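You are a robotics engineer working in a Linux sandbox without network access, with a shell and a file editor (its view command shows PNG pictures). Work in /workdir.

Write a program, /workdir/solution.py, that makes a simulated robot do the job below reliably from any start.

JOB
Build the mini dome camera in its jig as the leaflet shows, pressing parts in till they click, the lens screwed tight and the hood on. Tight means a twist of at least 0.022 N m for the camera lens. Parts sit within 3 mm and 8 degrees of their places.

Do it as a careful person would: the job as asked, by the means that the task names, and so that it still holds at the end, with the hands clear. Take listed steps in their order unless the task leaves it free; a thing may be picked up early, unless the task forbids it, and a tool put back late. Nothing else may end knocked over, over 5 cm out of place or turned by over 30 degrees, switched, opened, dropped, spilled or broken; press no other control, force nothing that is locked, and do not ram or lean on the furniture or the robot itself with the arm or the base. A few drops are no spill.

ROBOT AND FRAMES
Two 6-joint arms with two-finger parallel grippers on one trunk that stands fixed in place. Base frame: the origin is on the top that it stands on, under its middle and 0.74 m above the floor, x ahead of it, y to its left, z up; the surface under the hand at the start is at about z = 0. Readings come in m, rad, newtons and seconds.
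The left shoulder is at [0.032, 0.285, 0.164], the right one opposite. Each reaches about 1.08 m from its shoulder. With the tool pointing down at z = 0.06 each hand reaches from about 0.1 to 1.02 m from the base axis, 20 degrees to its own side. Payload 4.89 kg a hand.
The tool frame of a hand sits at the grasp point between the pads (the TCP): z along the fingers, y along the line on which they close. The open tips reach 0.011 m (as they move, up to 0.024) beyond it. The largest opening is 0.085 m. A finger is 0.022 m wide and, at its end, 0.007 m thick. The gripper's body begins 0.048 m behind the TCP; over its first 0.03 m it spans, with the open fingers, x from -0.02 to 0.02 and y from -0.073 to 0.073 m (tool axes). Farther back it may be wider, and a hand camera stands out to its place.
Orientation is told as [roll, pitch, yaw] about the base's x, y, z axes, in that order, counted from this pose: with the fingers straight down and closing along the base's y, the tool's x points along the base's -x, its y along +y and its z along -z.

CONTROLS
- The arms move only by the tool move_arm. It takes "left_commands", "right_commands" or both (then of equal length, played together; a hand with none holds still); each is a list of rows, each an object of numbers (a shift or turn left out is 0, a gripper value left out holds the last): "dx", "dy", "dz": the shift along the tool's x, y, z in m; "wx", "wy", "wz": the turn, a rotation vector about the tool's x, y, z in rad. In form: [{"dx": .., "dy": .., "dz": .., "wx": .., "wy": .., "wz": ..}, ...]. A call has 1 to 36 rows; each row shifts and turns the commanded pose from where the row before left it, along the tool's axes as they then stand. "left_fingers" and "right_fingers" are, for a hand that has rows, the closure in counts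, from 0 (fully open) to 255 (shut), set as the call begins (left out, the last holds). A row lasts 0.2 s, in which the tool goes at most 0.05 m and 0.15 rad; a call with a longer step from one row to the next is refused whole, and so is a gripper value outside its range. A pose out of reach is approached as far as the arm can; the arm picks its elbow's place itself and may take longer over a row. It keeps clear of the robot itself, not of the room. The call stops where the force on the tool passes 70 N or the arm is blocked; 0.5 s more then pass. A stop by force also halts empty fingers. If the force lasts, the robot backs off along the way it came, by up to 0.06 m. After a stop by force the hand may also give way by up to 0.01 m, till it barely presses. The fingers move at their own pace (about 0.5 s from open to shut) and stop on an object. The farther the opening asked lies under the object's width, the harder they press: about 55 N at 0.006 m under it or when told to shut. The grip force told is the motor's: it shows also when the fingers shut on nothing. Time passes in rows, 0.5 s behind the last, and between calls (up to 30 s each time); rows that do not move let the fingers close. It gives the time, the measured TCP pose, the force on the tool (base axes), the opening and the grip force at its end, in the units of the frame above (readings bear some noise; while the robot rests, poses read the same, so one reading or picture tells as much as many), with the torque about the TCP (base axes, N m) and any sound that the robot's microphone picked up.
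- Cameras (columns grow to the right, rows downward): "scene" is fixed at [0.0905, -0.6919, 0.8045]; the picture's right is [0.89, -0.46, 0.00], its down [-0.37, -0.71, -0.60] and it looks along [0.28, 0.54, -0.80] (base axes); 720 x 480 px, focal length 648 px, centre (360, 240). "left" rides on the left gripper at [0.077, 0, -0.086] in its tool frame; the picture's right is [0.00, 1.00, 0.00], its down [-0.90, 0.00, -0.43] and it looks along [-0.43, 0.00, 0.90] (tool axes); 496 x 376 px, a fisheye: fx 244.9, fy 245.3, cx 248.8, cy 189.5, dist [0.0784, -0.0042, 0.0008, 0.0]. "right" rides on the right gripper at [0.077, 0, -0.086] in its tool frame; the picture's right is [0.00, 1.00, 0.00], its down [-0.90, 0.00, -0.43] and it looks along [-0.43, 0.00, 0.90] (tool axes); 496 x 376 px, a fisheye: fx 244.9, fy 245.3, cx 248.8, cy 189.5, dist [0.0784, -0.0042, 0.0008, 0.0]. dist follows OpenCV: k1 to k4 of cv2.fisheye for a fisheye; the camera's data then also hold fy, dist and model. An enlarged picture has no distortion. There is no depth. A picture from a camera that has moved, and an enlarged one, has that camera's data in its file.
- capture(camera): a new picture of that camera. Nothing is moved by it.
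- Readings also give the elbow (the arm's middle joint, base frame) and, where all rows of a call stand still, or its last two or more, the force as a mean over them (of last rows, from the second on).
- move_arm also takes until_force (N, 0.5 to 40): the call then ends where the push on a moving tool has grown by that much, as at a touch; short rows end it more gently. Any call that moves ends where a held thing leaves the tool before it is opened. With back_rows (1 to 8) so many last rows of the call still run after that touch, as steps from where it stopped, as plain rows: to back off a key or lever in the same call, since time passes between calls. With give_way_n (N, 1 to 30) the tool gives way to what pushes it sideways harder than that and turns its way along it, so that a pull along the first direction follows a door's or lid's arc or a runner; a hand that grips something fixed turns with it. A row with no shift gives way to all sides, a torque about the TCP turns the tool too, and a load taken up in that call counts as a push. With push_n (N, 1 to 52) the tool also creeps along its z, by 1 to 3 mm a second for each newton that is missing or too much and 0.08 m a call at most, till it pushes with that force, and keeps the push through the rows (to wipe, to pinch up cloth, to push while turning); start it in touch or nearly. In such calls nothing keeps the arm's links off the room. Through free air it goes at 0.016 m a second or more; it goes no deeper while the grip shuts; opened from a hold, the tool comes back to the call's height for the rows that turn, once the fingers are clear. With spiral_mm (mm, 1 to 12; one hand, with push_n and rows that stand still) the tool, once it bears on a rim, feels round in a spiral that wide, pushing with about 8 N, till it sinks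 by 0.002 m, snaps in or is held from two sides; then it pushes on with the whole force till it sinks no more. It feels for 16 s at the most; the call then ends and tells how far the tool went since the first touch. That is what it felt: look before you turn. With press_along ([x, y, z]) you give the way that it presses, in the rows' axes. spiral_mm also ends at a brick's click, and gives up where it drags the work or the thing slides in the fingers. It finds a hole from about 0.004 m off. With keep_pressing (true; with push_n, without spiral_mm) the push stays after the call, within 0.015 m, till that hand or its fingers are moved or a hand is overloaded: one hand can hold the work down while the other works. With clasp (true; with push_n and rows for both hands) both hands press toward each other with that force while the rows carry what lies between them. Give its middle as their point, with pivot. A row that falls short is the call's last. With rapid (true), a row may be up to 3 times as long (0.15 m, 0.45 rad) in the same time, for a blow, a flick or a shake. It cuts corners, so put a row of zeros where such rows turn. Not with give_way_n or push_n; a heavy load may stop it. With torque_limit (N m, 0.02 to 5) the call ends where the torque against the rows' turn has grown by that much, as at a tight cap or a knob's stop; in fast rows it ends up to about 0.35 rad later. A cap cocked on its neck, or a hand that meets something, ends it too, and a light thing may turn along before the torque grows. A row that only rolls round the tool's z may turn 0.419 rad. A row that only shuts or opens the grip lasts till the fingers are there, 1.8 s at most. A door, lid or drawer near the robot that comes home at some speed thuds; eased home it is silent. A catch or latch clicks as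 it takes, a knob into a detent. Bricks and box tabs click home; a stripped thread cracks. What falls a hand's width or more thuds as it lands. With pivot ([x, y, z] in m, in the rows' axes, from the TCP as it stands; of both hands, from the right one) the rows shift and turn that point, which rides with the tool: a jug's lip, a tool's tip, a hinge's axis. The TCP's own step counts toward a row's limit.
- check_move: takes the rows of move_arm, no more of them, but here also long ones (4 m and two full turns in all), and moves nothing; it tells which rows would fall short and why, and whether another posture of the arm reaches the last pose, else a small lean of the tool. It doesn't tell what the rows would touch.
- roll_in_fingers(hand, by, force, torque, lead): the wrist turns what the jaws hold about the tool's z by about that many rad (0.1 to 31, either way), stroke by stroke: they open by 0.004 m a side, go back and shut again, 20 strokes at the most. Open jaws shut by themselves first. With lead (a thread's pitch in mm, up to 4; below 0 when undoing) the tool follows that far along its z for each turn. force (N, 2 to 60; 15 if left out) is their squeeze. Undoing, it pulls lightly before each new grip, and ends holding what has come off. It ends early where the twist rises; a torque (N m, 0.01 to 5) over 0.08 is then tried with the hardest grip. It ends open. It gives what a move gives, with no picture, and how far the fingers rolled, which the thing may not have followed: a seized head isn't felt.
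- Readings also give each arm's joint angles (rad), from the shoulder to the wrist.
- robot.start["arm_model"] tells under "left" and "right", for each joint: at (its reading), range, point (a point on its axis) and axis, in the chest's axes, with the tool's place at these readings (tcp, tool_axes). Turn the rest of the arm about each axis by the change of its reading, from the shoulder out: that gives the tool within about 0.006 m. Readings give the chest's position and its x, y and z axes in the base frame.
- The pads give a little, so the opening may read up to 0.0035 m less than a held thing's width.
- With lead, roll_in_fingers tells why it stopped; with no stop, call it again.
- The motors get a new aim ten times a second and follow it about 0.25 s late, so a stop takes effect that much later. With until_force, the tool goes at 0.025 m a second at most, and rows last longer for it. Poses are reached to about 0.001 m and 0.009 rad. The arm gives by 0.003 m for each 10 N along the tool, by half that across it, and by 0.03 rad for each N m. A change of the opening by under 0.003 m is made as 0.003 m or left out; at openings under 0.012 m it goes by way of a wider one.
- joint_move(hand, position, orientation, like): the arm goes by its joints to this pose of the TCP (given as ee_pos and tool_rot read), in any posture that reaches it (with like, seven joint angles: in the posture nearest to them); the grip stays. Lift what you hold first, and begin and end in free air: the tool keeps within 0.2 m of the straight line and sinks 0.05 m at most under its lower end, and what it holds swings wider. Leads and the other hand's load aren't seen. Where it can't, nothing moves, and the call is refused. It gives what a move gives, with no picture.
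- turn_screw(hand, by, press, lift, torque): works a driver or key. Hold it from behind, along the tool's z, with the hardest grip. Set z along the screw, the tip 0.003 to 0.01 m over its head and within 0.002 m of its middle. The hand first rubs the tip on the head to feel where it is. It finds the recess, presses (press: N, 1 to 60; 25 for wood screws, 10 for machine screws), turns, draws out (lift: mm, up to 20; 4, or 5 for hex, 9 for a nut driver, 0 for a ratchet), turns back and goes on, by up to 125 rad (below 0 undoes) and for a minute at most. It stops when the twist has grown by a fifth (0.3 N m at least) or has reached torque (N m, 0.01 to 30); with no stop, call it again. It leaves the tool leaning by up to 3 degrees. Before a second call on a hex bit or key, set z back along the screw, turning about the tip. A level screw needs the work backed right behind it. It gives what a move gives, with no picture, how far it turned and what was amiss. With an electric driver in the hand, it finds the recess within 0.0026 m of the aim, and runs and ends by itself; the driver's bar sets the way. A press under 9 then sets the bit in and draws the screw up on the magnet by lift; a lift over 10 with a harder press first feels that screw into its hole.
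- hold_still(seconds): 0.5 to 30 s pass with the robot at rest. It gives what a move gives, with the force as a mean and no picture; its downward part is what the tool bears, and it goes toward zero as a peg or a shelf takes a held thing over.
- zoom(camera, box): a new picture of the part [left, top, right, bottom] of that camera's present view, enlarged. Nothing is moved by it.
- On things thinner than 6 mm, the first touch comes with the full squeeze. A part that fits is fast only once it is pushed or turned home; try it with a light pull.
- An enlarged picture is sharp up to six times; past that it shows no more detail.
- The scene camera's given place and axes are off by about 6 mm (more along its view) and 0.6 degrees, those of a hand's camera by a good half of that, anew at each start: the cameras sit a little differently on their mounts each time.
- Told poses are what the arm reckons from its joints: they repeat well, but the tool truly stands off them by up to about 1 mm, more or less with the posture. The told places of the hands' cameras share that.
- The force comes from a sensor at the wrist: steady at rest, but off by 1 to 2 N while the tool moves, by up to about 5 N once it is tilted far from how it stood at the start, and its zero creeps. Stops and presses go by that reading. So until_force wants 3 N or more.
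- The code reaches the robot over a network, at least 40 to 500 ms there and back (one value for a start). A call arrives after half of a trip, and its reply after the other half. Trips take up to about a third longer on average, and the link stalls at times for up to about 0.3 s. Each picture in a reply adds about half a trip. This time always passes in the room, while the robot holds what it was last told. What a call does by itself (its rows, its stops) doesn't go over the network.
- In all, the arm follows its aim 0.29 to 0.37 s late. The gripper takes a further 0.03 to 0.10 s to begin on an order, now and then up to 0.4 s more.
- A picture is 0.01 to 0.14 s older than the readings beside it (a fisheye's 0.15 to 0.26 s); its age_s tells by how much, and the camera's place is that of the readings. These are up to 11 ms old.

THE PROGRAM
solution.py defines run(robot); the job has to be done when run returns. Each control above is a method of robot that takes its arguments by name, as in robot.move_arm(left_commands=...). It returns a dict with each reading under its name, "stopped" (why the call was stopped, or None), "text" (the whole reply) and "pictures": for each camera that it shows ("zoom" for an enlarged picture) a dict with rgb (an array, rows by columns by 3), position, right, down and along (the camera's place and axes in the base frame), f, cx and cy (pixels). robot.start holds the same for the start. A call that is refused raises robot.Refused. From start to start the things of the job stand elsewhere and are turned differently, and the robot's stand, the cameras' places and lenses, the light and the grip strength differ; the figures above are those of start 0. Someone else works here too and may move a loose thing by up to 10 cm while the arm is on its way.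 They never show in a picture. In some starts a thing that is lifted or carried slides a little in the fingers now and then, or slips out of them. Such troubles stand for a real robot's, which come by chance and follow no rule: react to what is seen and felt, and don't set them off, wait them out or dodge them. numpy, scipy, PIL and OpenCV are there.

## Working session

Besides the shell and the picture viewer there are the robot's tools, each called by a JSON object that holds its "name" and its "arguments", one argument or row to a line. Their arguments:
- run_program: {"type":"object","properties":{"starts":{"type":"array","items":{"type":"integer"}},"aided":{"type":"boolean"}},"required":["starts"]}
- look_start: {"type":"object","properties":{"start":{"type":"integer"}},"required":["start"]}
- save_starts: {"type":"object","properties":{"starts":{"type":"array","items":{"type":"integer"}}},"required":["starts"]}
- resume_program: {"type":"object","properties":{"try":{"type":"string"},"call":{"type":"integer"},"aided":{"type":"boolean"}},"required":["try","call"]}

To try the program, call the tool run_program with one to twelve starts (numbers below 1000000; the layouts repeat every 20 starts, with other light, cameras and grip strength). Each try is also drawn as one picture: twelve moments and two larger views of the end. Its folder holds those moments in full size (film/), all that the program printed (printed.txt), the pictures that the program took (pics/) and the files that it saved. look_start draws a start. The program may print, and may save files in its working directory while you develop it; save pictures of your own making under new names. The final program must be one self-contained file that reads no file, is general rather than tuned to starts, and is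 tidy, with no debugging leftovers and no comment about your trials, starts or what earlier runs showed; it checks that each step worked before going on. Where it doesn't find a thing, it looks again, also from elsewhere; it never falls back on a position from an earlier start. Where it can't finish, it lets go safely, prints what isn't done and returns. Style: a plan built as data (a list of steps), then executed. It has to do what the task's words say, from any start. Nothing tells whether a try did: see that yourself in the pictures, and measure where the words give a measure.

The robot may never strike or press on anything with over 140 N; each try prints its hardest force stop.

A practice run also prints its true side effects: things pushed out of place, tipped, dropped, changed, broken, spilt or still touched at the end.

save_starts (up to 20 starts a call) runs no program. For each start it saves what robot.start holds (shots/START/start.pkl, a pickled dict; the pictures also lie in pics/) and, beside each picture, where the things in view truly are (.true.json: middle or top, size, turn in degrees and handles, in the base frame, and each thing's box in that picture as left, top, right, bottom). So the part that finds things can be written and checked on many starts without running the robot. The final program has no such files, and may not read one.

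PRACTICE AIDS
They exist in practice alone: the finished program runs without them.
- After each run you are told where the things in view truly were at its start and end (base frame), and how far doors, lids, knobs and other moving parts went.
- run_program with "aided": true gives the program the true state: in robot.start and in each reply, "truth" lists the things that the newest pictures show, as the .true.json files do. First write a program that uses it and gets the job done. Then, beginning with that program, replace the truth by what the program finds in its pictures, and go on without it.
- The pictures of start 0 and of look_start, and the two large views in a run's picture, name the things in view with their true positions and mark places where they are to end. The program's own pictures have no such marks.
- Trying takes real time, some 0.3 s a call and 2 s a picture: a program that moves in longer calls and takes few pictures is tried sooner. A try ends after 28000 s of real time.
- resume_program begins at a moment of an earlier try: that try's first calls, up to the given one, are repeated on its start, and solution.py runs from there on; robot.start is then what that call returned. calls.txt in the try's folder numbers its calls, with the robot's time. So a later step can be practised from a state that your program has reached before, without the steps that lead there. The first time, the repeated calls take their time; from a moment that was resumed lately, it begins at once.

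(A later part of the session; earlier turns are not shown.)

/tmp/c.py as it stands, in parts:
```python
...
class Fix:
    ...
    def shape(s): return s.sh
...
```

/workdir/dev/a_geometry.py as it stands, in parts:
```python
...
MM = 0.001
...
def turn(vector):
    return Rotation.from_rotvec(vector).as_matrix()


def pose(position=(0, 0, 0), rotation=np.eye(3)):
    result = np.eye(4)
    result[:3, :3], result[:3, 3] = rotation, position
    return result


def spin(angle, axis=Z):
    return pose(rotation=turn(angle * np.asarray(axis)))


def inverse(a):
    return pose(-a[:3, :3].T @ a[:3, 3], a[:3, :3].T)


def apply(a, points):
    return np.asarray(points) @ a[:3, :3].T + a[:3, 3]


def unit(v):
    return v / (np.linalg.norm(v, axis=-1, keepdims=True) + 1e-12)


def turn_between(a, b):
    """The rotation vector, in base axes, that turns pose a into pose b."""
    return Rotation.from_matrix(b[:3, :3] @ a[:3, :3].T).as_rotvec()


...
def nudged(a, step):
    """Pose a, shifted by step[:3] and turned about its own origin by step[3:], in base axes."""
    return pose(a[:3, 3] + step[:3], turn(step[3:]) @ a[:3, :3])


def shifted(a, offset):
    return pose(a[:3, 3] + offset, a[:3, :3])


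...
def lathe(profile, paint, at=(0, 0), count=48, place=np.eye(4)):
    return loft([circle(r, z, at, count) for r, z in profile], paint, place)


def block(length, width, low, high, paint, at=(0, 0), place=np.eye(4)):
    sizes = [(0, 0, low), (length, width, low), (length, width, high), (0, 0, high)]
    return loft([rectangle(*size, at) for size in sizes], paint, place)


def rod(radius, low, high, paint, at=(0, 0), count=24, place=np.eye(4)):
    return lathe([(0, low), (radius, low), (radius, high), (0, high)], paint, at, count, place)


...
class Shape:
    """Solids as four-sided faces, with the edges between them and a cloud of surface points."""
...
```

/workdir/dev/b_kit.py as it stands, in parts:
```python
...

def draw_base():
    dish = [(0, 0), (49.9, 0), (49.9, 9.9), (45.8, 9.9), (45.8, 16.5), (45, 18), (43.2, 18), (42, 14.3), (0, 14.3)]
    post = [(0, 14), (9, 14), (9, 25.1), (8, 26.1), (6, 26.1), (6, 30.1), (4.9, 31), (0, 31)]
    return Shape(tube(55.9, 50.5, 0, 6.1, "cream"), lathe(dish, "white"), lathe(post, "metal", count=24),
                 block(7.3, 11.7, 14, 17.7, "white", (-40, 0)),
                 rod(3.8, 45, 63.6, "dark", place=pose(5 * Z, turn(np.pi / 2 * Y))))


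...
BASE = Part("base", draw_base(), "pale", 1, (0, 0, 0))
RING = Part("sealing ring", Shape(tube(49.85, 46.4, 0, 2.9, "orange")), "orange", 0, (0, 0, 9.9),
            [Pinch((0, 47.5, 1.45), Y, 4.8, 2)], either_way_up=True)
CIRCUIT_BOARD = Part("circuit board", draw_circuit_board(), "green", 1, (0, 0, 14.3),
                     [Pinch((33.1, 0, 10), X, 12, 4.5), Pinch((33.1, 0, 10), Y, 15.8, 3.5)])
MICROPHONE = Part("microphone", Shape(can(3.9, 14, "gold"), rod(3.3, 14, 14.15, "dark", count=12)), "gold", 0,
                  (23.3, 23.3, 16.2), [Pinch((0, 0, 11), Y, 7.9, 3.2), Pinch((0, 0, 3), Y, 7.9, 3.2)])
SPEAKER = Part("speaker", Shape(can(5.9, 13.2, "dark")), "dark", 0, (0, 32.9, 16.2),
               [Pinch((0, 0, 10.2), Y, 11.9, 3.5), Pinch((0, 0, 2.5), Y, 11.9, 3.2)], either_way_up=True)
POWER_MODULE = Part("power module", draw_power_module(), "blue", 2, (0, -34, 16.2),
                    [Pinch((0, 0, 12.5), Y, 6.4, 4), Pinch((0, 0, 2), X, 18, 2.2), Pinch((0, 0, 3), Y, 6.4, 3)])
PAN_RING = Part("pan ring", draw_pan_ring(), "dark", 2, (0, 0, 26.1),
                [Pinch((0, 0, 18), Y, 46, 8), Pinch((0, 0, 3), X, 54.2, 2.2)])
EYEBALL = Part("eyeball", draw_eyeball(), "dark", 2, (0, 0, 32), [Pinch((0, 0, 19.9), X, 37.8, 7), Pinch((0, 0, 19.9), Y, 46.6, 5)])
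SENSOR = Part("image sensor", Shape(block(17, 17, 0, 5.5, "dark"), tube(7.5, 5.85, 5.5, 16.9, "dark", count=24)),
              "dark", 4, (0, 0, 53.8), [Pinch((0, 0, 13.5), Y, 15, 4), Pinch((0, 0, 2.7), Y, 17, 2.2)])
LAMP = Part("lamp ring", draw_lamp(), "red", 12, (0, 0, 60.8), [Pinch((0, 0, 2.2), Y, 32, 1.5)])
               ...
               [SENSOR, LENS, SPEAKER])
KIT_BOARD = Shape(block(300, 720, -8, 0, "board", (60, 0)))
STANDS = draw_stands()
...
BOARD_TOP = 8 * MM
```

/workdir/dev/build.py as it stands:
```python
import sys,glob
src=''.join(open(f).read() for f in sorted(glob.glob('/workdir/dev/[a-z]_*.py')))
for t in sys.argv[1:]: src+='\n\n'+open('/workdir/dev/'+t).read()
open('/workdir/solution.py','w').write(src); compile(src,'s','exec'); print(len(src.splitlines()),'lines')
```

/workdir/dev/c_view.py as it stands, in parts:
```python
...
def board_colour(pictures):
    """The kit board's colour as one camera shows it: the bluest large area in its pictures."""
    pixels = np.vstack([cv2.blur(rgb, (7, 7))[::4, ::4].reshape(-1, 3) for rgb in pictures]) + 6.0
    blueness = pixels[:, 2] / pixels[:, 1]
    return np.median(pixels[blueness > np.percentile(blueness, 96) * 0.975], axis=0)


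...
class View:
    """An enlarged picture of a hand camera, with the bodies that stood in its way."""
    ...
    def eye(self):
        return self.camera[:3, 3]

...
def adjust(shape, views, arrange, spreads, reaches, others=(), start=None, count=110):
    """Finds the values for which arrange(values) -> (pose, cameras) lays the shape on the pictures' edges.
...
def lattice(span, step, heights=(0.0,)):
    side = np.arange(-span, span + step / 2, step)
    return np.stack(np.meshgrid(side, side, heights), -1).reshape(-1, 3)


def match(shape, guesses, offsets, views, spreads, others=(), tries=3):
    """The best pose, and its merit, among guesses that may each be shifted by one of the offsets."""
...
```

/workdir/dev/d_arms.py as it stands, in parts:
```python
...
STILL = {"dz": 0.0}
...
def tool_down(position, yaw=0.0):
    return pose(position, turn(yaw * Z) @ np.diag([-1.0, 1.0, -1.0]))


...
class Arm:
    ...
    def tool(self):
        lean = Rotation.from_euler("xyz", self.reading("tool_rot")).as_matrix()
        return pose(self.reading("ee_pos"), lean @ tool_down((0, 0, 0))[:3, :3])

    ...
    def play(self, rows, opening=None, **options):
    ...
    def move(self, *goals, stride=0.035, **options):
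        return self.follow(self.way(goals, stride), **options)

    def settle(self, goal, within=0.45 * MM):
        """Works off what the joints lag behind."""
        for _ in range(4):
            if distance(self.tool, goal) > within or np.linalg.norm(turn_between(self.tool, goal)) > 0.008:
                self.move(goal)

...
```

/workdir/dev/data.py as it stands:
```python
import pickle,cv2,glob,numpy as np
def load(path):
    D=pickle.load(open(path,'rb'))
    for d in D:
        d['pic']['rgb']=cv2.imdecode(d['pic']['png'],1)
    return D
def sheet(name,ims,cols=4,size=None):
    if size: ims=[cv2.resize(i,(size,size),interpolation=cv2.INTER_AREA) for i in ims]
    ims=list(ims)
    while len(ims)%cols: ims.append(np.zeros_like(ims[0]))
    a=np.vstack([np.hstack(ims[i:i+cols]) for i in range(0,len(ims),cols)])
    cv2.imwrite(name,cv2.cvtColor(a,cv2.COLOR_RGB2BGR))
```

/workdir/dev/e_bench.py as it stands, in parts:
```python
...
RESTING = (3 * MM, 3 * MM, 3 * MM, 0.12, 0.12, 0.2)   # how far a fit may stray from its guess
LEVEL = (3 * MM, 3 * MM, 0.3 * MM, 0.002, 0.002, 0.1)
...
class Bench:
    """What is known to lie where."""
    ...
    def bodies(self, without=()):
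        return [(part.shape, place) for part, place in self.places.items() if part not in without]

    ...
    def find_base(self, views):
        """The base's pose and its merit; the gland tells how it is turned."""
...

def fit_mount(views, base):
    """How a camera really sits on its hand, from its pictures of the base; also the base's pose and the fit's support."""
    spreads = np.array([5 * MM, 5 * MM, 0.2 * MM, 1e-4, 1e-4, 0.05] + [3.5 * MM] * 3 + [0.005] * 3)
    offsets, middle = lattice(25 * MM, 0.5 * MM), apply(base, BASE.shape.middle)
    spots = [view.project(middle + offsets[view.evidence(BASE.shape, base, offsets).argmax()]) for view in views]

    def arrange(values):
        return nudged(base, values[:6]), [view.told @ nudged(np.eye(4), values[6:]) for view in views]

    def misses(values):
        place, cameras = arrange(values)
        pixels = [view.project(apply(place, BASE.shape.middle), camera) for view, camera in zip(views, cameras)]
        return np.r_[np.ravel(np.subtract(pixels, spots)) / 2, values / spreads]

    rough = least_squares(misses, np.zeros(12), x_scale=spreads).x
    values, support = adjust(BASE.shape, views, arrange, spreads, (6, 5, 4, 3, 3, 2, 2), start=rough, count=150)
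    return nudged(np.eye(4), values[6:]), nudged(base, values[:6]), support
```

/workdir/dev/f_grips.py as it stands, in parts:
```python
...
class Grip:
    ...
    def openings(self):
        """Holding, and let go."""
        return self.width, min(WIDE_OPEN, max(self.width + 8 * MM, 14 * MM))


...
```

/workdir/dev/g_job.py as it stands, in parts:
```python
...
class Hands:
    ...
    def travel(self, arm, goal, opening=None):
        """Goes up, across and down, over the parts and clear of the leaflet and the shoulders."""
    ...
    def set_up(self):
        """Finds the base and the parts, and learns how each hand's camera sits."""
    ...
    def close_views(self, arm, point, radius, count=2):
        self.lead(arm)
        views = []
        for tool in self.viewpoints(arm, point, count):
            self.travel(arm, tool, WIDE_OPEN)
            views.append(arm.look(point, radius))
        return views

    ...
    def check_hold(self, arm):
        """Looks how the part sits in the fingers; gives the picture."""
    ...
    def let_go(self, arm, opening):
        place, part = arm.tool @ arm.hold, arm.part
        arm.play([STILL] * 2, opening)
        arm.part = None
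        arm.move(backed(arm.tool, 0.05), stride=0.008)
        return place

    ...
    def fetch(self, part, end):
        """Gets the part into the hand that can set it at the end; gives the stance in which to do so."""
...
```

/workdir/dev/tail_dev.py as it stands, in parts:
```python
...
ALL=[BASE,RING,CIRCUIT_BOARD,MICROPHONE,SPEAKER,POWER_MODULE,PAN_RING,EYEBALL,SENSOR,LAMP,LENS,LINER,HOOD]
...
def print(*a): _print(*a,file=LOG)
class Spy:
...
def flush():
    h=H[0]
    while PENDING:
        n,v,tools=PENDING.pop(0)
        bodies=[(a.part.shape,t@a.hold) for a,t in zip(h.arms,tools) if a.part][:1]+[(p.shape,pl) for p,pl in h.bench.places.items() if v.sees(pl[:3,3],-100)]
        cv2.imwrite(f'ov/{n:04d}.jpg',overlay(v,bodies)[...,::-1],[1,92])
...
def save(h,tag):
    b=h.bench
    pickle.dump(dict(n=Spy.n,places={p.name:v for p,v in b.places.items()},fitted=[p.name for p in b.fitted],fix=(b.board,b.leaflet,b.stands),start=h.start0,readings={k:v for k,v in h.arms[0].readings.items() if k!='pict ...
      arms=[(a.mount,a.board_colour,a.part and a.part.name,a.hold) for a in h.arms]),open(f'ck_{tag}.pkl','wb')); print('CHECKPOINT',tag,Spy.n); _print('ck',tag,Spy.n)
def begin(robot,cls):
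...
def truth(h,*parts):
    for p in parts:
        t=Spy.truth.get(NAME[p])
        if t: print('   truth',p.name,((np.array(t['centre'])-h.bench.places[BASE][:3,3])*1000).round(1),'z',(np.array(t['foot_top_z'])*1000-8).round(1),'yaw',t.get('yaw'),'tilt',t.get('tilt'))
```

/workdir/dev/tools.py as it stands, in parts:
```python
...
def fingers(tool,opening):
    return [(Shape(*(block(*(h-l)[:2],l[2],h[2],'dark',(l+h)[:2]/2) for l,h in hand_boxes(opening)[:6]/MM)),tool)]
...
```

{"name": "run_program", "arguments": {
  "starts": [5],
  "aided": true
}}

```text
start 5: the program ran to its end; ended at 138 s after 55 calls; force stops 0; side effects: none; picture: runs/010_start5/film.png
truly, at the start (base frame, m): sealing ring middle [0.42, 0.215, 0.018], turned -90.0 degrees; infrared lamp ring middle [0.4, -0.25, 0.021], turned -90.0 degrees; dome liner middle [0.326, -0.35, 0.022], turned -78.0 degrees; round circuit board middle [0.42, 0.08, 0.025], turned -70.0 degrees; power module middle [0.52, 0.259, 0.003], turned -166.0 degrees; speaker middle [0.291, 0.076, 0.015], turned 6.0 degrees; microphone middle [0.313, 0.243, 0.012], turned -172.0 degrees; pan ring middle [0.305, -0.195, 0.024], turned -75.0 degrees; camera eyeball middle [0.484, -0.314, 0.022], turned 70.0 degrees; image sensor middle [0.49, -0.258, 0.017], turned -53.0 degrees; camera lens middle [0.493, 0.003, 0.016], turned 93.0 degrees; mini dome hood middle [0.446, -0.091, 0.047], turned 66.0 degrees; dome leaflet middle [0.629, -0.04, 0.133], turned -91.0 degrees; dome kit board middle [0.355, -0.07, 0.011], turned -90.0 degrees; mini dome base middle [0.302, -0.07, 0.024], turned -90.0 degrees; teal t-shirt middle [0.371, 0.614, 0.046], its own corners (two of the hem, then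 the upper outer ends) [[0.414, 0.712, 0.002], [0.395, 0.68, 0.001], [0.331, 0.71, 0.031], [0.346, 0.71, 0.004]], the middle of its top edge [0.35, 0.555, 0.079], 12% lying open
truly, at the end (base frame, m): sealing ring middle [0.295, -0.069, 0.02], turned -170.0 degrees; infrared lamp ring middle [0.4, -0.25, 0.021], turned -90.0 degrees; dome liner middle [0.326, -0.35, 0.022], turned -78.0 degrees; round circuit board middle [0.42, 0.08, 0.025], turned -70.0 degrees; power module middle [0.52, 0.259, 0.003], turned -166.0 degrees; speaker middle [0.291, 0.076, 0.015], turned 6.0 degrees; microphone middle [0.313, 0.242, 0.012], turned -83.0 degrees; pan ring middle [0.305, -0.195, 0.024], turned -75.0 degrees; camera eyeball middle [0.484, -0.314, 0.022], turned 70.0 degrees; image sensor middle [0.49, -0.258, 0.017], turned -53.0 degrees; camera lens middle [0.493, 0.003, 0.016], turned 93.0 degrees; mini dome hood middle [0.446, -0.091, 0.047], turned 66.0 degrees; mini dome base middle [0.302, -0.07, 0.024], turned -90.0 degrees; dome kit board middle [0.355, -0.07, 0.011], turned -90.0 degrees; dome leaflet middle [0.629, -0.04, 0.133], turned -91.0 degrees
ck setup 34
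ck ringheld 47
ck ringdown 55
```

```bash
cd /workdir/runs/010_start5; sed -n '36,$p' log.txt | cut -c1-700; ls ov; tail -3 calls.txt; cat > /workdir/dev/ov.py <<'E'
import sys,cv2,glob,numpy as np
run=glob.glob(f'/workdir/runs/{sys.argv[1]}*')[0]; size=int(sys.argv[2]); ims=[]
for n in sys.argv[3:]:
    f=f'{run}/ov/{int(n):04d}.jpg' if n[0]!='r' else glob.glob(f'{run}/pics/*{int(n[1:]):03d}_zoom.png')[0]
    im=cv2.imread(f)
    if n[0]=='r': im=(255*(im[::-1,::-1]/255.)**0.7).astype(np.uint8)
    im=cv2.resize(im,(size,size),interpolation=cv2.INTER_AREA); cv2.putText(im,n,(4,16),0,0.5,(0,0,255),1); ims.append(im)
cols=min(len(ims),max(1,1500//size))
while len(ims)%cols: ims.append(0*ims[0])
cv2.imwrite('/tmp/o.png',np.vstack([np.hstack(ims[i:i+cols]) for i in range(0,len(ims),cols)]))
E
python3 /workdir/dev/ov.py 010 480 $(ls ov | tail -6 | sed 's/.jpg//')
```

```text
CHECKPOINT setup 34
[]
examine sealing ring
  #35 84s move l 14 {'left_fingers': 0} p[402.9, 233.1, 123.1] F[-0.9, 0.2, -0.1] w85.2 g0 
  #36 look left
  #37 89s move l 19 {'left_fingers': 0} p[443.7, 232.9, 124.3] F[-0.1, -0.8, 0.5] w85.2 g0 
  #38 look left
  #39 109s move l 16 {'left_fingers': 213} p[425.1, 166.3, 124.8] F[-0.1, 0.1, 0.0] w14.4 g0 
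  #40 114s move l 17 {'until_force': 8} p[424.7, 166.2, 53.2] F[-0.3, 0.2, 0.7] w14.4 g0 
  #41 115s move l 3 {} p[424.8, 166.5, 52.2] F[-0.2, -0.3, 0.2] w14.4 g0 
  #42 117s move l 6 {'until_force': 6} p[424.8, 166.3, 40.2] F[0.2, 0.1, 0.4] w14.4 g0 
  #43 118s move l 3 {'left_fingers': 255} p[425.2, 166.2, 40.4] F[0.5, 0.1, 0.4] w4.3 g40 
  #44 120s move l 7 {} p[425.4, 166.0, 80.3] F[0.0, 0.2, -0.3] w4.3 g40 
  #45 125s move l 17 {} p[248.7, -85.9, 59.0] F[0.1, 0.5, 0.3] w4.3 g40 
check_hold
  #46 look left
hold sealing ring [-0.6  0.   0.1  0.7  3.3  0. ] 0.44
  #47 126s move l 3 {} p[248.2, -83.9, 58.8] F[0.1, -0.1, 0.2] w4.3 g40 
CHECKPOINT ringheld 47
  #48 128s move l 6 {'until_force': 4} p[248.1, -84.1, 51.8] F[0.0, -0.7, 1.9] w4.3 g40 
   held off [-0.3 -0.1  9.3] [-0.3  0.2  0.1]
check_hold
  #49 look left
hold sealing ring [-1.5 -0.6  1.2  1.2 -2.  -0. ] 0.6
  #50 130s move l 2 {'left_fingers': 213} p[248.2, -83.9, 50.8] F[-0.2, 0.1, 0.5] w13.9 g0 
  #51 132s move l 9 {} p[246.1, -80.9, 100.5] F[0.0, 0.0, -0.6] w13.9 g0 
  #52 135s move l 10 {'left_fingers': 0} p[274.4, -92.2, 131.3] F[0.4, 0.6, 0.0] w85.2 g0 
  #53 look left
  #54 138s move l 12 {'left_fingers': 0} p[314.7, -51.9, 131.2] F[-0.5, -1.1, 0.6] w85.2 g0 
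  #55 look left
   seen off sealing ring [-0.  -1.3 -0.5] [ 2.2 -2.9  2.7] 0.47
   truth sealing ring [ 0.7  2.8 11.7] z [10. 13.] yaw -170.0 tilt 0
CHECKPOINT ringdown 55
0003.jpg
0004.jpg
0006.jpg
0007.jpg
0010.jpg
0011.jpg
0013.jpg
0014.jpg
0016.jpg
0017.jpg
0019.jpg
0021.jpg
0023.jpg
0025.jpg
0028.jpg
0030.jpg
0032.jpg
0034.jpg
0036.jpg
0038.jpg
0046.jpg
0049.jpg
0053.jpg
0055.jpg
53 135.1 s zoom
54 138.3 s move_arm
55 138.3 s zoom
```

View /tmp/o.png

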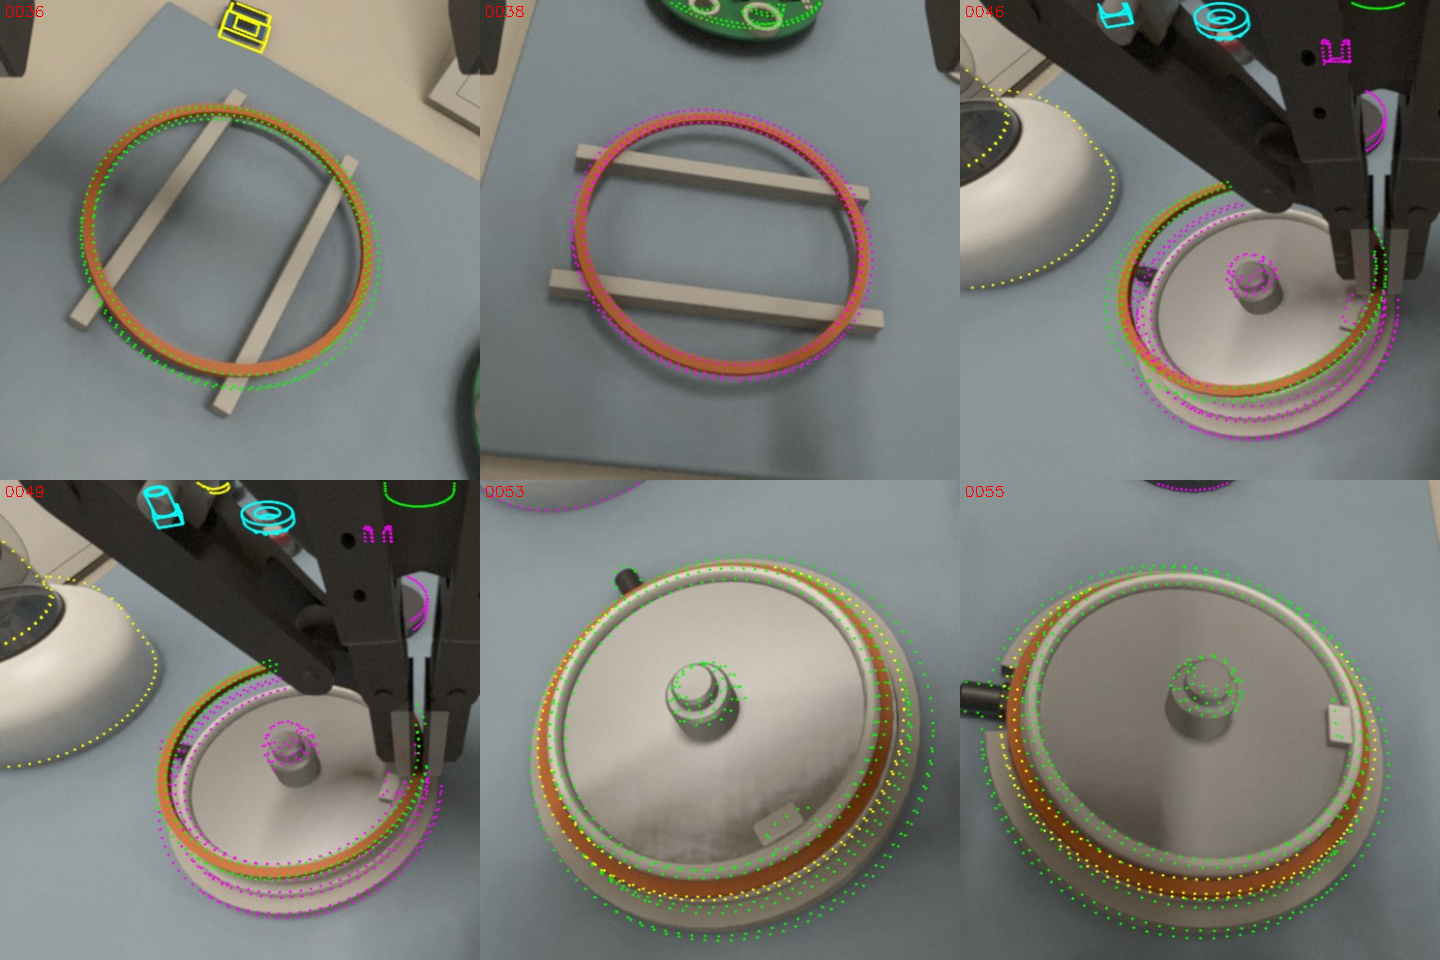

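```bash
cd /workdir/runs/010_start5; sed -n '1,36p' log.txt | cut -c1-150 | grep -v look; python3 /workdir/dev/ov.py 010 370 19 21 23 25 28 30 32 34; ls pics | tail -5; python3 -c "
import pickle,numpy as np
c=pickle.load(open('ck_setup.pkl','rb'));print(c['places']['base'].round(4));[print(a[0].round(4)) for a in c['arms']]"
```

```text
set_up
  #1 3s move r 13 {} p[600.1, -349.9, 500.6] F[-0.6, -0.4, -0.1] w85.2 g0 
  #2 6s move l 10 {'left_fingers': 0} p[420.2, 360.3, 359.7] F[0.3, -0.1, -0.1] w85.2 g0 
  #5 9s move l 11 {'left_fingers': 0} p[419.9, 150.5, 360.3] F[0.3, 0.5, 0.1] w85.2 g0 
  #8 13s move l 13 {} p[599.7, 349.9, 499.1] F[-0.2, 0.1, 0.0] w85.2 g0 
  #9 16s move r 12 {'right_fingers': 0} p[419.7, -479.7, 359.7] F[-0.2, 0.0, 0.1] w85.2 g0 
  #12 19s move r 10 {'right_fingers': 0} p[420.1, -270.4, 360.2] F[-0.1, -0.7, 0.0] w85.2 g0 
  #15 22s move r 11 {'right_fingers': 0} p[420.8, -59.7, 359.3] F[0.3, -0.7, -0.1] w85.2 g0 
  #18 26s move r 10 {} p[290.4, -68.5, 298.1] F[0.3, 0.5, 0.6] w85.2 g0 
  #20 31s move r 19 {} p[289.4, -68.0, 126.2] F[0.2, -0.2, 0.3] w85.2 g0 
  #22 36s move r 19 {} p[290.3, -68.8, 124.5] F[0.2, -0.5, 0.3] w85.2 g0 
  #24 40s move r 19 {} p[290.0, -68.6, 125.8] F[0.3, 0.4, 0.3] w85.2 g0 
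  #26 46s move r 24 {} p[599.5, -348.8, 501.6] F[-0.7, 0.5, 0.5] w85.2 g0 
  #27 51s move l 20 {} p[294.4, -70.3, 299.3] F[0.2, 0.7, 0.4] w85.2 g0 
  #29 56s move l 19 {} p[294.8, -70.6, 125.1] F[0.2, 0.1, 0.6] w85.2 g0 
  #31 60s move l 19 {} p[294.7, -70.5, 124.8] F[0.0, 0.0, 0.6] w85.2 g0 
  #33 65s move l 19 {} p[294.7, -70.3, 125.2] F[-0.1, 0.0, 0.1] w85.2 g0 
CHECKPOINT setup 34
061_zoom.png
066_zoom.json
066_zoom.png
068_zoom.json
068_zoom.png
[[ 9.997e-01 -2.540e-02  8.000e-04  2.943e-01]
 [ 2.540e-02  9.997e-01  1.000e-04 -7.180e-02]
 [-8.000e-04 -1.000e-04  1.000e+00  8.300e-03]
 [ 0.000e+00  0.000e+00  0.000e+00  1.000e+00]]
[[ 1.0e+00 -2.0e-04  4.0e-04  1.8e-03]
 [ 2.0e-04  1.0e+00 -4.1e-03 -2.9e-03]
 [-4.0e-04  4.1e-03  1.0e+00 -6.0e-03]
 [ 0.0e+00  0.0e+00  0.0e+00  1.0e+00]]
[[ 1.0e+00  1.4e-03 -4.1e-03  1.0e-04]
 [-1.4e-03  1.0e+00  1.0e-04  2.5e-03]
 [ 4.1e-03 -1.0e-04  1.0e+00  3.6e-03]
 [ 0.0e+00  0.0e+00  0.0e+00  1.0e+00]]
```

View /tmp/o.png

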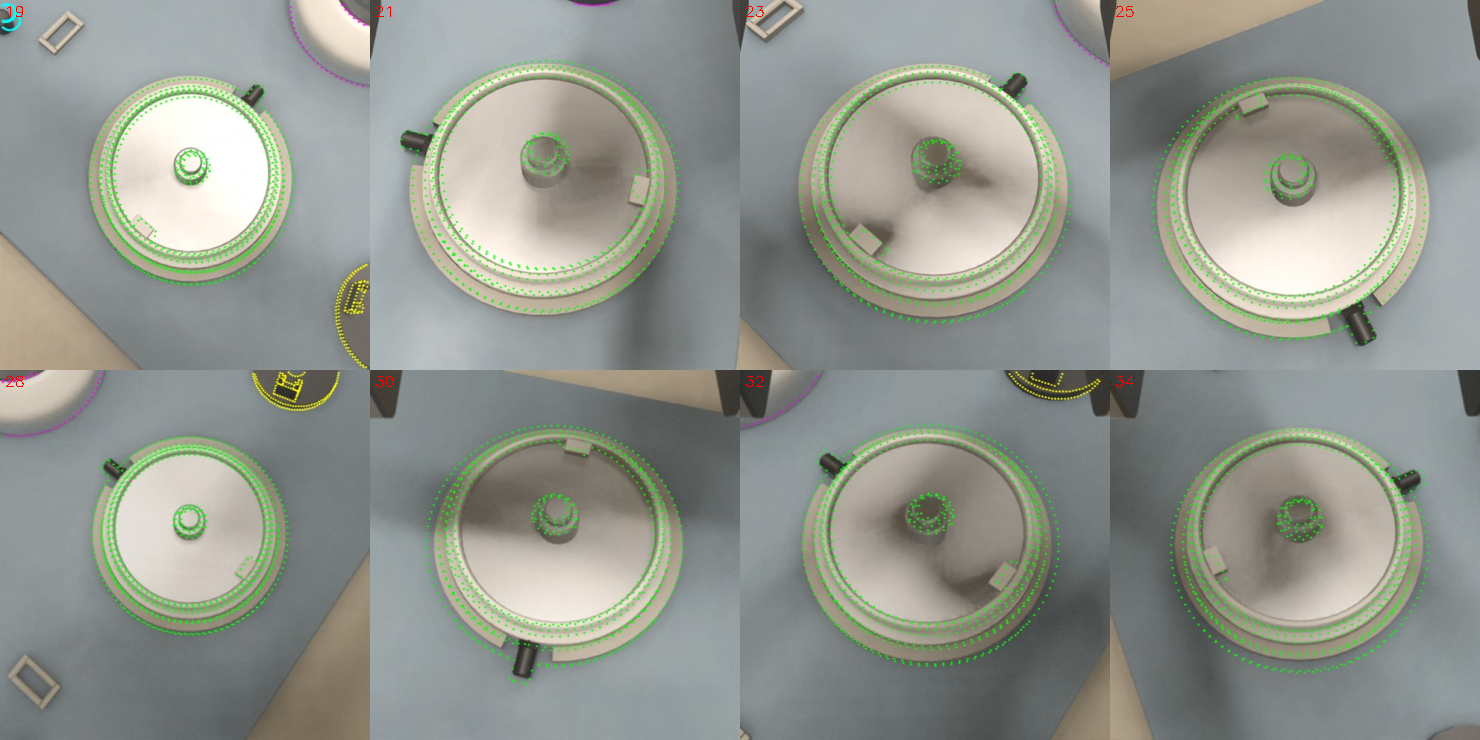

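```bash
cd /workdir/dev; cat ../runs/010_start5/pics/068_zoom.json; ls ../runs/010_start5/pics | grep zoom.png | tr '\n' ' '; cat >> tools.py <<'E'
def run_pics(run):
    d=glob.glob(f'/workdir/runs/{run}*')[0]; out=[]
    for f in sorted(glob.glob(d+'/pics/*_zoom.png')):
        j=json.load(open(f[:-3]+'json')); j['rgb']=cv2.imread(f)[...,::-1]; out.append(j)
    return out
E
```

```text
{"position": [0.3238, 0.035, 0.1985], "right": [0.9798, 0.0524, -0.193], "down": [0.1544, -0.8116, 0.5636], "along": [-0.127, -0.5819, -0.8032], "f": 834.0, "cx": 258.1, "cy": 312.8, "age_s": 0.23}004_zoom.png 005_zoom.png 007_zoom.png 008_zoom.png 012_zoom.png 013_zoom.png 016_zoom.png 017_zoom.png 019_zoom.png 020_zoom.png 023_zoom.png 025_zoom.png 028_zoom.png 030_zoom.png 034_zoom.png 037_zoom.png 039_zoom.png 042_zoom.png 045_zoom.png 047_zoom.png 058_zoom.png 061_zoom.png 066_zoom.png 068_zoom.png 
```

```bash
cd /workdir/dev; python3 - <<'E'
s=open('e_bench.py').read()
old=s[s.index('def fit_mount('):]
new='''def fit_mount(views, base):
    """How a camera really sits on its hand, from its pictures of the base; also the base's pose and the fit's support."""
    spreads = np.array([5 * MM, 5 * MM, 0.2 * MM, 1e-4, 1e-4, 0.05] + [3.5 * MM] * 3 + [0.005] * 3)
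    middle, spots = apply(base, BASE.shape.middle), []
    for view in views:
        sight = unit(view.eye - middle) * np.linalg.norm(view.eye - middle) / 0.2
        guesses = [shifted(base, nearer * MM * sight) for nearer in range(-12, 13, 3)]
        place, _ = match(BASE.shape, guesses, lattice(22 * MM, 0.5 * MM), [view], (4 * MM,) * 3 + LEVEL[3:], tries=4)
        spots.append(apply(inverse(view.camera) @ place, BASE.shape.middle))

    def arrange(values):
        return nudged(base, values[:6]), [view.told @ nudged(np.eye(4), values[6:]) for view in views]

    def misses(values):
        place, cameras = arrange(values)
        expected = np.array([apply(inverse(camera) @ place, BASE.shape.middle) for camera in cameras])
        ranges = np.linalg.norm(expected, axis=1) - np.linalg.norm(spots, axis=1)
        return np.r_[np.ravel(unit(expected) - unit(np.array(spots))) / 0.002, ranges / (1.5 * MM), values / spreads]

    rough = least_squares(misses, np.zeros(12), x_scale=spreads, loss="soft_l1").x
    values, support = adjust(BASE.shape, views, arrange, spreads, (5, 4, 3, 3, 2, 2), start=rough, count=150)
    return nudged(np.eye(4), values[6:]), nudged(base, values[:6]), support
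'''
s=s.replace(old,new); open('e_bench.py','w').write(s)
E
cat > test_cal.py <<'E'
from tools import *
MO=pickle.load(open('mounts008.pkl','rb'))
def show(tag,views,base,ref=None):
    t0=time.time(); mount,b2,su=fit_mount(views,base)
    print(tag,f'{su:.2f}',(mount[:3,3]*1000).round(1),(b2[:3,3]*1000).round(1),turn_between(np.eye(4),b2)[2].round(3),'' if ref is None else ((mount-ref)[:3,3]*1000).round(1),f'{time.time()-t0:.0f}s',flush=True); return b2
if sys.argv[1]=='a':
    P=run_pics('010'); ref=[board_colour([p['rgb'] for p in P[:4]]),board_colour([p['rgb'] for p in P[4:10]])]
    S=[View(p,np.eye(4),[],ref[i>=4]) for i,p in enumerate(P[:10])]; base,m=Bench().find_base(S); print(base[:3,3],m)
    b=show('r',[View(p,np.eye(4),[],ref[1]) for p in P[10:14]],base); show('l',[View(p,np.eye(4),[],ref[0]) for p in P[14:18]],b)
for s in map(int,sys.argv[2:]):
    D=load(f'../runs/008_start{s}/data.pkl')
    ref={h:board_colour([d['pic']['rgb'] for d in D if d['hand']==h and d['tag']=='survey']) for h in('left','right')}
    for d in D: d['v']=View(d['pic'],np.eye(4),fingers(d['tool'],d['opening']),ref[d['hand']])
    base,m=Bench().find_base([d['v'] for d in D if d['tag']=='survey'])
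    for h in ref: show(f'{s}{h[0]}',[d['v'] for d in D if d['tag']=='calib' and d['hand']==h],base,MO[s][h])
E
export OMP_NUM_THREADS=1 OPENBLAS_NUM_THREADS=1
(python3 test_cal.py a 100 103 106 108 > /tmp/a.txt 2>&1 &) ; python3 test_cal.py b 110 111 112 116 117 118 > /tmp/b.txt 2>&1; sleep 3; cat /tmp/a.txt /tmp/b.txt
```

```text
[ 0.29017251 -0.06827541  0.00834613] 0.8640457789042539
r 0.84 [0.1 2.5 3.6] [294.7 -70.1   8.4] -0.0  1s
l 0.79 [  0.4  -2.9 -12.8] [294.8 -70.    8.3] 0.001  1s
100l 0.80 [-1.7  2.7  3.6] [ 245.1 -120.2    7.8] -0.0 [-0.1 -0.   0.3] 1s
100r 0.84 [ 5.1 -0.2  0.9] [ 245.2 -120.2    7.8] 0.002 [ 0.1 -0.1  0.2] 1s
103l 0.80 [ 1.4 -0.5 -3.6] [ 245.2 -120.1    7.8] -0.002 [-0.   0.  -0.1] 1s
103r 0.79 [ 1.1 -4.3 -2. ] [ 245.9 -120.3    7.8] 0.003 [-0.  -0.3  0.3] 1s
106l 0.81 [-1.4 -1.5 -6.1] [ 294.8 -170.     7.4] -0.001 [ 0.1 -0.2  0.4] 1s
106r 0.84 [-1.7 -0.3 -1.3] [ 295.4 -169.7    7.4] -0.038 [ 0.  -0.4  0.7] 1s
108l 0.83 [-0.3  1.7  0.4] [294.8 -20.2   8.4] -0.003 [-0.1  0.2 -0.4] 1s
108r 0.81 [0.6 1.8 3.7] [295.  -20.    8.4] 0.001 [ 0.   0.2 -0.3] 1s
110l 0.83 [-4.1  0.1 -3.6] [ 244.9 -120.     7.6] 0.001 [-0.2 -0.1  0.3] 1s
110r 0.83 [-0.5  0.5 -0.4] [ 244.5 -120.2    7.7] -0.004 [-0.  -0.2  0.4] 1s
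111l 0.83 [ 1.  -0.3 -2.5] [ 244.5 -120.2    7.9] -0.005 [-0.1  0.1  0. ] 1s
111r 0.84 [-0.3 -0.6 -0.1] [ 244.5 -120.3    7.9] -0.005 [ 0.1 -0.   0.2] 1s
112l 0.79 [ 0.6 -0.5 -3.3] [ 245.4 -168.9    8.3] -0.004 [-0.   0.2 -0.3] 1s
112r 0.82 [-0.5 -1.7  3.3] [ 245.1 -169.5    8.3] 0.001 [-0.  -0.1 -0.1] 1s
116l 0.84 [-2.9  0.9  7. ] [295.5  30.    8.2] 0.049 [-0.  -0.6  2. ] 1s
116r 0.82 [-0.5 -1.5  4.2] [295.3  30.2   8.2] 0.037 [-0.1  0.1 -0.1] 1s
117l 0.83 [-0.7  0.5  5.7] [294.7 -70.3   8.4] -0.002 [ 0.1  0.2 -0.3] 1s
117r 0.80 [3.6 2.2 5. ] [294.8 -70.    8.4] -0.002 [ 0.1  0.2 -0.3] 1s
118l 0.81 [ 0.4 -2.7 -0.1] [ 244.9 -119.2    7.7] 0.001 [ 0.2 -0.3  0.5] 1s
118r 0.82 [ 5.2  2.5 -0.1] [ 244.6 -120.4    7.7] -0.002 [-0.1  0.1  0.1] 1s
```

```bash
cd /workdir/dev; python3 - <<'E'
s=open('e_bench.py').read()
s=s.replace('''    middle, spots = apply(base, BASE.shape.middle), []
''','''    base = pose([*base[:2, 3], BOARD_TOP], turn(turn_between(np.eye(4), base) * Z))
    middle, spots = apply(base, BASE.shape.middle), []
''')
s=s.replace('spreads = np.array([5 * MM, 5 * MM, 0.2 * MM, 1e-4, 1e-4, 0.05] + [3.5 * MM] * 3 + [0.005] * 3)','spreads = np.array([5 * MM, 5 * MM, 0.05 * MM, 1e-5, 1e-5, 0.05, 3.5 * MM, 3.5 * MM, 6 * MM, 0.005, 0.005, 0.005])')
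s=s.replace('''    return nudged(np.eye(4), values[6:]), nudged(base, values[:6]), support
''','''    base, cameras = arrange(values)
    yaw, _ = adjust(BASE_MARKS, views, lambda yaw: (base @ spin(yaw[0]), cameras), [0.1], (16, 12, 8, 5, 3, 2),
                    [(BASE.shape, base)], count=400)
    return nudged(np.eye(4), values[6:]), base @ spin(yaw[0]), support
''')
open('e_bench.py','w').write(s)
s=open('b_kit.py').read()
s=s.replace('''def draw_base():
''','''def tab_and_gland():
    return block(7.3, 11.7, 14, 17.7, "white", (-40, 0)), rod(3.8, 45, 63.6, "dark", place=pose(5 * Z, turn(np.pi / 2 * Y)))


def draw_base():
''')
s=s.replace('''lathe(post, "metal", count=24),
                 block(7.3, 11.7, 14, 17.7, "white", (-40, 0)),
                 rod(3.8, 45, 63.6, "dark", place=pose(5 * Z, turn(np.pi / 2 * Y))))''','''lathe(post, "metal", count=24), *tab_and_gland())''')
s=s.replace('KIT_BOARD = Shape(','BASE_MARKS = Shape(*tab_and_gland())\nKIT_BOARD = Shape(')
open('b_kit.py','w').write(s)
E
export OMP_NUM_THREADS=1 OPENBLAS_NUM_THREADS=1
python3 test_cal.py a 106 116 112
cat > exp.py <<'E'
def hover(h,part,lift):
    seat=h.bench.places[BASE]@part.seat
    st=h.fetch(part,seat@pose([0,0,0.009*(part is RING)])); arm=st.arm
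    seat=st.place@pose([0,0,-0.009*(part is RING)])
    h.travel(arm,shifted(seat,lift*MM*Z)@inverse(arm.hold)); h.check_hold(arm)
    g=shifted(seat,lift*MM*Z)@inverse(arm.hold); arm.settle(g)
    return st,seat
def where(h,arm,seat):
    d=inverse(seat)@arm.tool@arm.hold; print('   held off',(d[:3,3]*1000).round(1),np.degrees(turn_between(np.eye(4),d)).round(1)); return d[2,3]
def inspect(h,arm,part,seat,count=2):
    h.bench.places[part]=seat
    vs=h.close_views(arm,apply(seat,part.shape.middle),max(0.04,part.shape.radius+0.012),count)
    pl,m=match(part.shape,[seat],lattice(3*MM,0.5*MM,np.arange(-4,10)*MM),vs,RESTING,h.bench.bodies([part]))
    d=inverse(seat)@pl; print('   seen off',part.name,(d[:3,3]*1000).round(1),np.degrees(turn_between(np.eye(4),d)).round(1),round(m,2)); truth(h,part)
    h.bench.places[part]=pl; flush(); h.bench.places[part]=seat; h.bench.fitted.append(part)
def generic(h,part,entry):
    st,seat=hover(h,part,entry+5); arm=st.arm; save(h,'held_'+part.name.split()[0]); where(h,arm,seat)
    arm.move(shifted(seat,-1*MM*Z)@inverse(arm.hold),stride=0.002,until_force=5); z=where(h,arm,seat)
    along=(arm.tool[:3,:3].T@-Z).tolist()
    if z>2.5*MM: arm.play([STILL]*5,push_n=25,spiral_mm=3,press_along=along)
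    else: arm.play([STILL]*10,push_n=25,press_along=along)
    where(h,arm,seat)
    if 'click' not in arm.readings['text']: arm.play([STILL]*10,push_n=48,press_along=along); where(h,arm,seat)
    h.let_go(arm,st.grip.openings[1]); inspect(h,arm,part,seat); save(h,'done_'+part.name.split()[0])
def run(robot):
    h=begin(robot,Hands)
    if Spy.n==0: h.set_up(); save(h,'setup')
    print([p.name for p in ALL if p not in h.bench.places])
    st,seat=hover(h,RING,16); arm=st.arm; save(h,'ringheld')
    g=shifted(seat,8.5*MM*Z)@inverse(arm.hold); arm.move(g,stride=0.002,until_force=4); where(h,arm,seat)
    h.let_go(arm,st.grip.openings[1]); inspect(h,arm,RING,seat,1); save(h,'ringdown')
    b=h.bench.places[BASE]
    for y in(1,-1):
        g=b@tool_down([0,y*54.3*MM,(12.8+24)*MM]); h.travel(arm,shifted(g,10*MM*Z),0); arm.settle(shifted(g,10*MM*Z))
        arm.move(shifted(g,-2*MM*Z),stride=0.002,until_force=5); arm.play([STILL]*10,push_n=40); arm.move(shifted(g,20*MM*Z))
    save(h,'done_ring')
    for part,entry in((CIRCUIT_BOARD,16.7),(MICROPHONE,4),(SPEAKER,4),(POWER_MODULE,5),(PAN_RING,4.9),(EYEBALL,8.2),(SENSOR,7),(LAMP,9.9)):
        generic(h,part,entry)
E
python3 build.py tail_dev.py exp.py
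```

```text
[ 0.29017251 -0.06827541  0.00834613] 0.8640457789042539
r 0.84 [0.1 2.4 3.9] [294.7 -70.1   8. ] -0.0  1s
l 0.79 [  0.4  -3.1 -12.5] [294.8 -70.    8. ] 0.001  1s
106l 0.82 [-1.4 -1.2 -6.7] [ 294.8 -170.     8. ] -0.001 [ 0.1  0.  -0.1] 1s
106r 0.85 [-1.7 -0.1 -1.8] [ 295.4 -169.7    8. ] -0.002 [ 0.1 -0.1  0.2] 1s
116l 0.84 [-2.9  0.8  7.2] [295.5  30.    8. ] -0.001 [-0.  -0.7  2.2] 1s
116r 0.83 [-0.6 -1.5  4.4] [295.3  30.2   8. ] -0.0 [-0.1 -0.   0.1] 1s
112l 0.79 [ 0.6 -0.6 -3. ] [ 245.4 -168.8    8. ] -0.004 [-0.   0.1 -0. ] 1s
112r 0.82 [-0.5 -1.8  3.6] [ 245.1 -169.5    8. ] 0.001 [-0.  -0.2  0.2] 1s
1457 lines
```

{"name": "run_program", "arguments": {
  "starts": [5],
  "aided": true
}}

```text
start 5: the program ran to its end; ended at 738 s after 307 calls; force stops 0; side effects: none; picture: runs/011_start5/film.png
truly, at the start (base frame, m): sealing ring middle [0.42, 0.215, 0.018], turned -90.0 degrees; infrared lamp ring middle [0.4, -0.25, 0.021], turned -90.0 degrees; dome liner middle [0.326, -0.35, 0.022], turned -78.0 degrees; round circuit board middle [0.42, 0.08, 0.025], turned -70.0 degrees; power module middle [0.52, 0.259, 0.003], turned -166.0 degrees; speaker middle [0.291, 0.076, 0.015], turned 6.0 degrees; microphone middle [0.313, 0.243, 0.012], turned -172.0 degrees; pan ring middle [0.305, -0.195, 0.024], turned -75.0 degrees; camera eyeball middle [0.484, -0.314, 0.022], turned 70.0 degrees; image sensor middle [0.49, -0.258, 0.017], turned -53.0 degrees; camera lens middle [0.493, 0.003, 0.016], turned 93.0 degrees; mini dome hood middle [0.446, -0.091, 0.047], turned 66.0 degrees; dome leaflet middle [0.629, -0.04, 0.133], turned -91.0 degrees; dome kit board middle [0.355, -0.07, 0.011], turned -90.0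 degrees; mini dome base middle [0.302, -0.07, 0.024], turned -90.0 degrees; teal t-shirt middle [0.371, 0.614, 0.046], its own corners (two of the hem, then the upper outer ends) [[0.414, 0.712, 0.002], [0.395, 0.68, 0.001], [0.331, 0.71, 0.031], [0.346, 0.71, 0.004]], the middle of its top edge [0.35, 0.555, 0.079], 12% lying open
truly, at the end (base frame, m): sealing ring middle [0.296, -0.069, 0.02], turned -171.0 degrees; infrared lamp ring middle [0.295, -0.069, 0.072], turned -60.0 degrees; dome liner middle [0.326, -0.35, 0.022], turned -78.0 degrees; round circuit board middle [0.296, -0.069, 0.029], turned -89.0 degrees; power module middle [0.296, -0.103, 0.032], turned 91.0 degrees; speaker middle [0.295, -0.037, 0.03], turned -33.0 degrees; microphone middle [0.319, -0.046, 0.031], turned -165.0 degrees; pan ring middle [0.296, -0.069, 0.05], turned -90.0 degrees; camera eyeball middle [0.296, -0.069, 0.055], turned 90.0 degrees; image sensor middle [0.296, -0.069, 0.072], turned -89.0 degrees; camera lens middle [0.493, 0.003, 0.016], turned 93.0 degrees; mini dome hood middle [0.446, -0.091, 0.047], turned 66.0 degrees; mini dome base middle [0.303, -0.069, 0.024], turned -89.0 degrees; dome kit board middle [0.355, -0.07, 0.011], turned -90.0 degrees; dome leaflet middle [0.629, -0.04, 0.133], turned -91.0 degrees
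ck setup 34
ck ringheld 50
ck ringdown 55
ck done_ring 71
ck held_circuit 86
ck done_circuit 95
ck held_microphone 127
ck done_microphone 136
ck held_speaker 154
ck done_speaker 163
ck held_power 194
ck done_power 203
ck held_pan 221
ck done_pan 230
ck held_eyeball 248
ck done_eyeball 257
ck held_image 275
ck done_image 284
ck held_lamp 298
ck done_lamp 307
```

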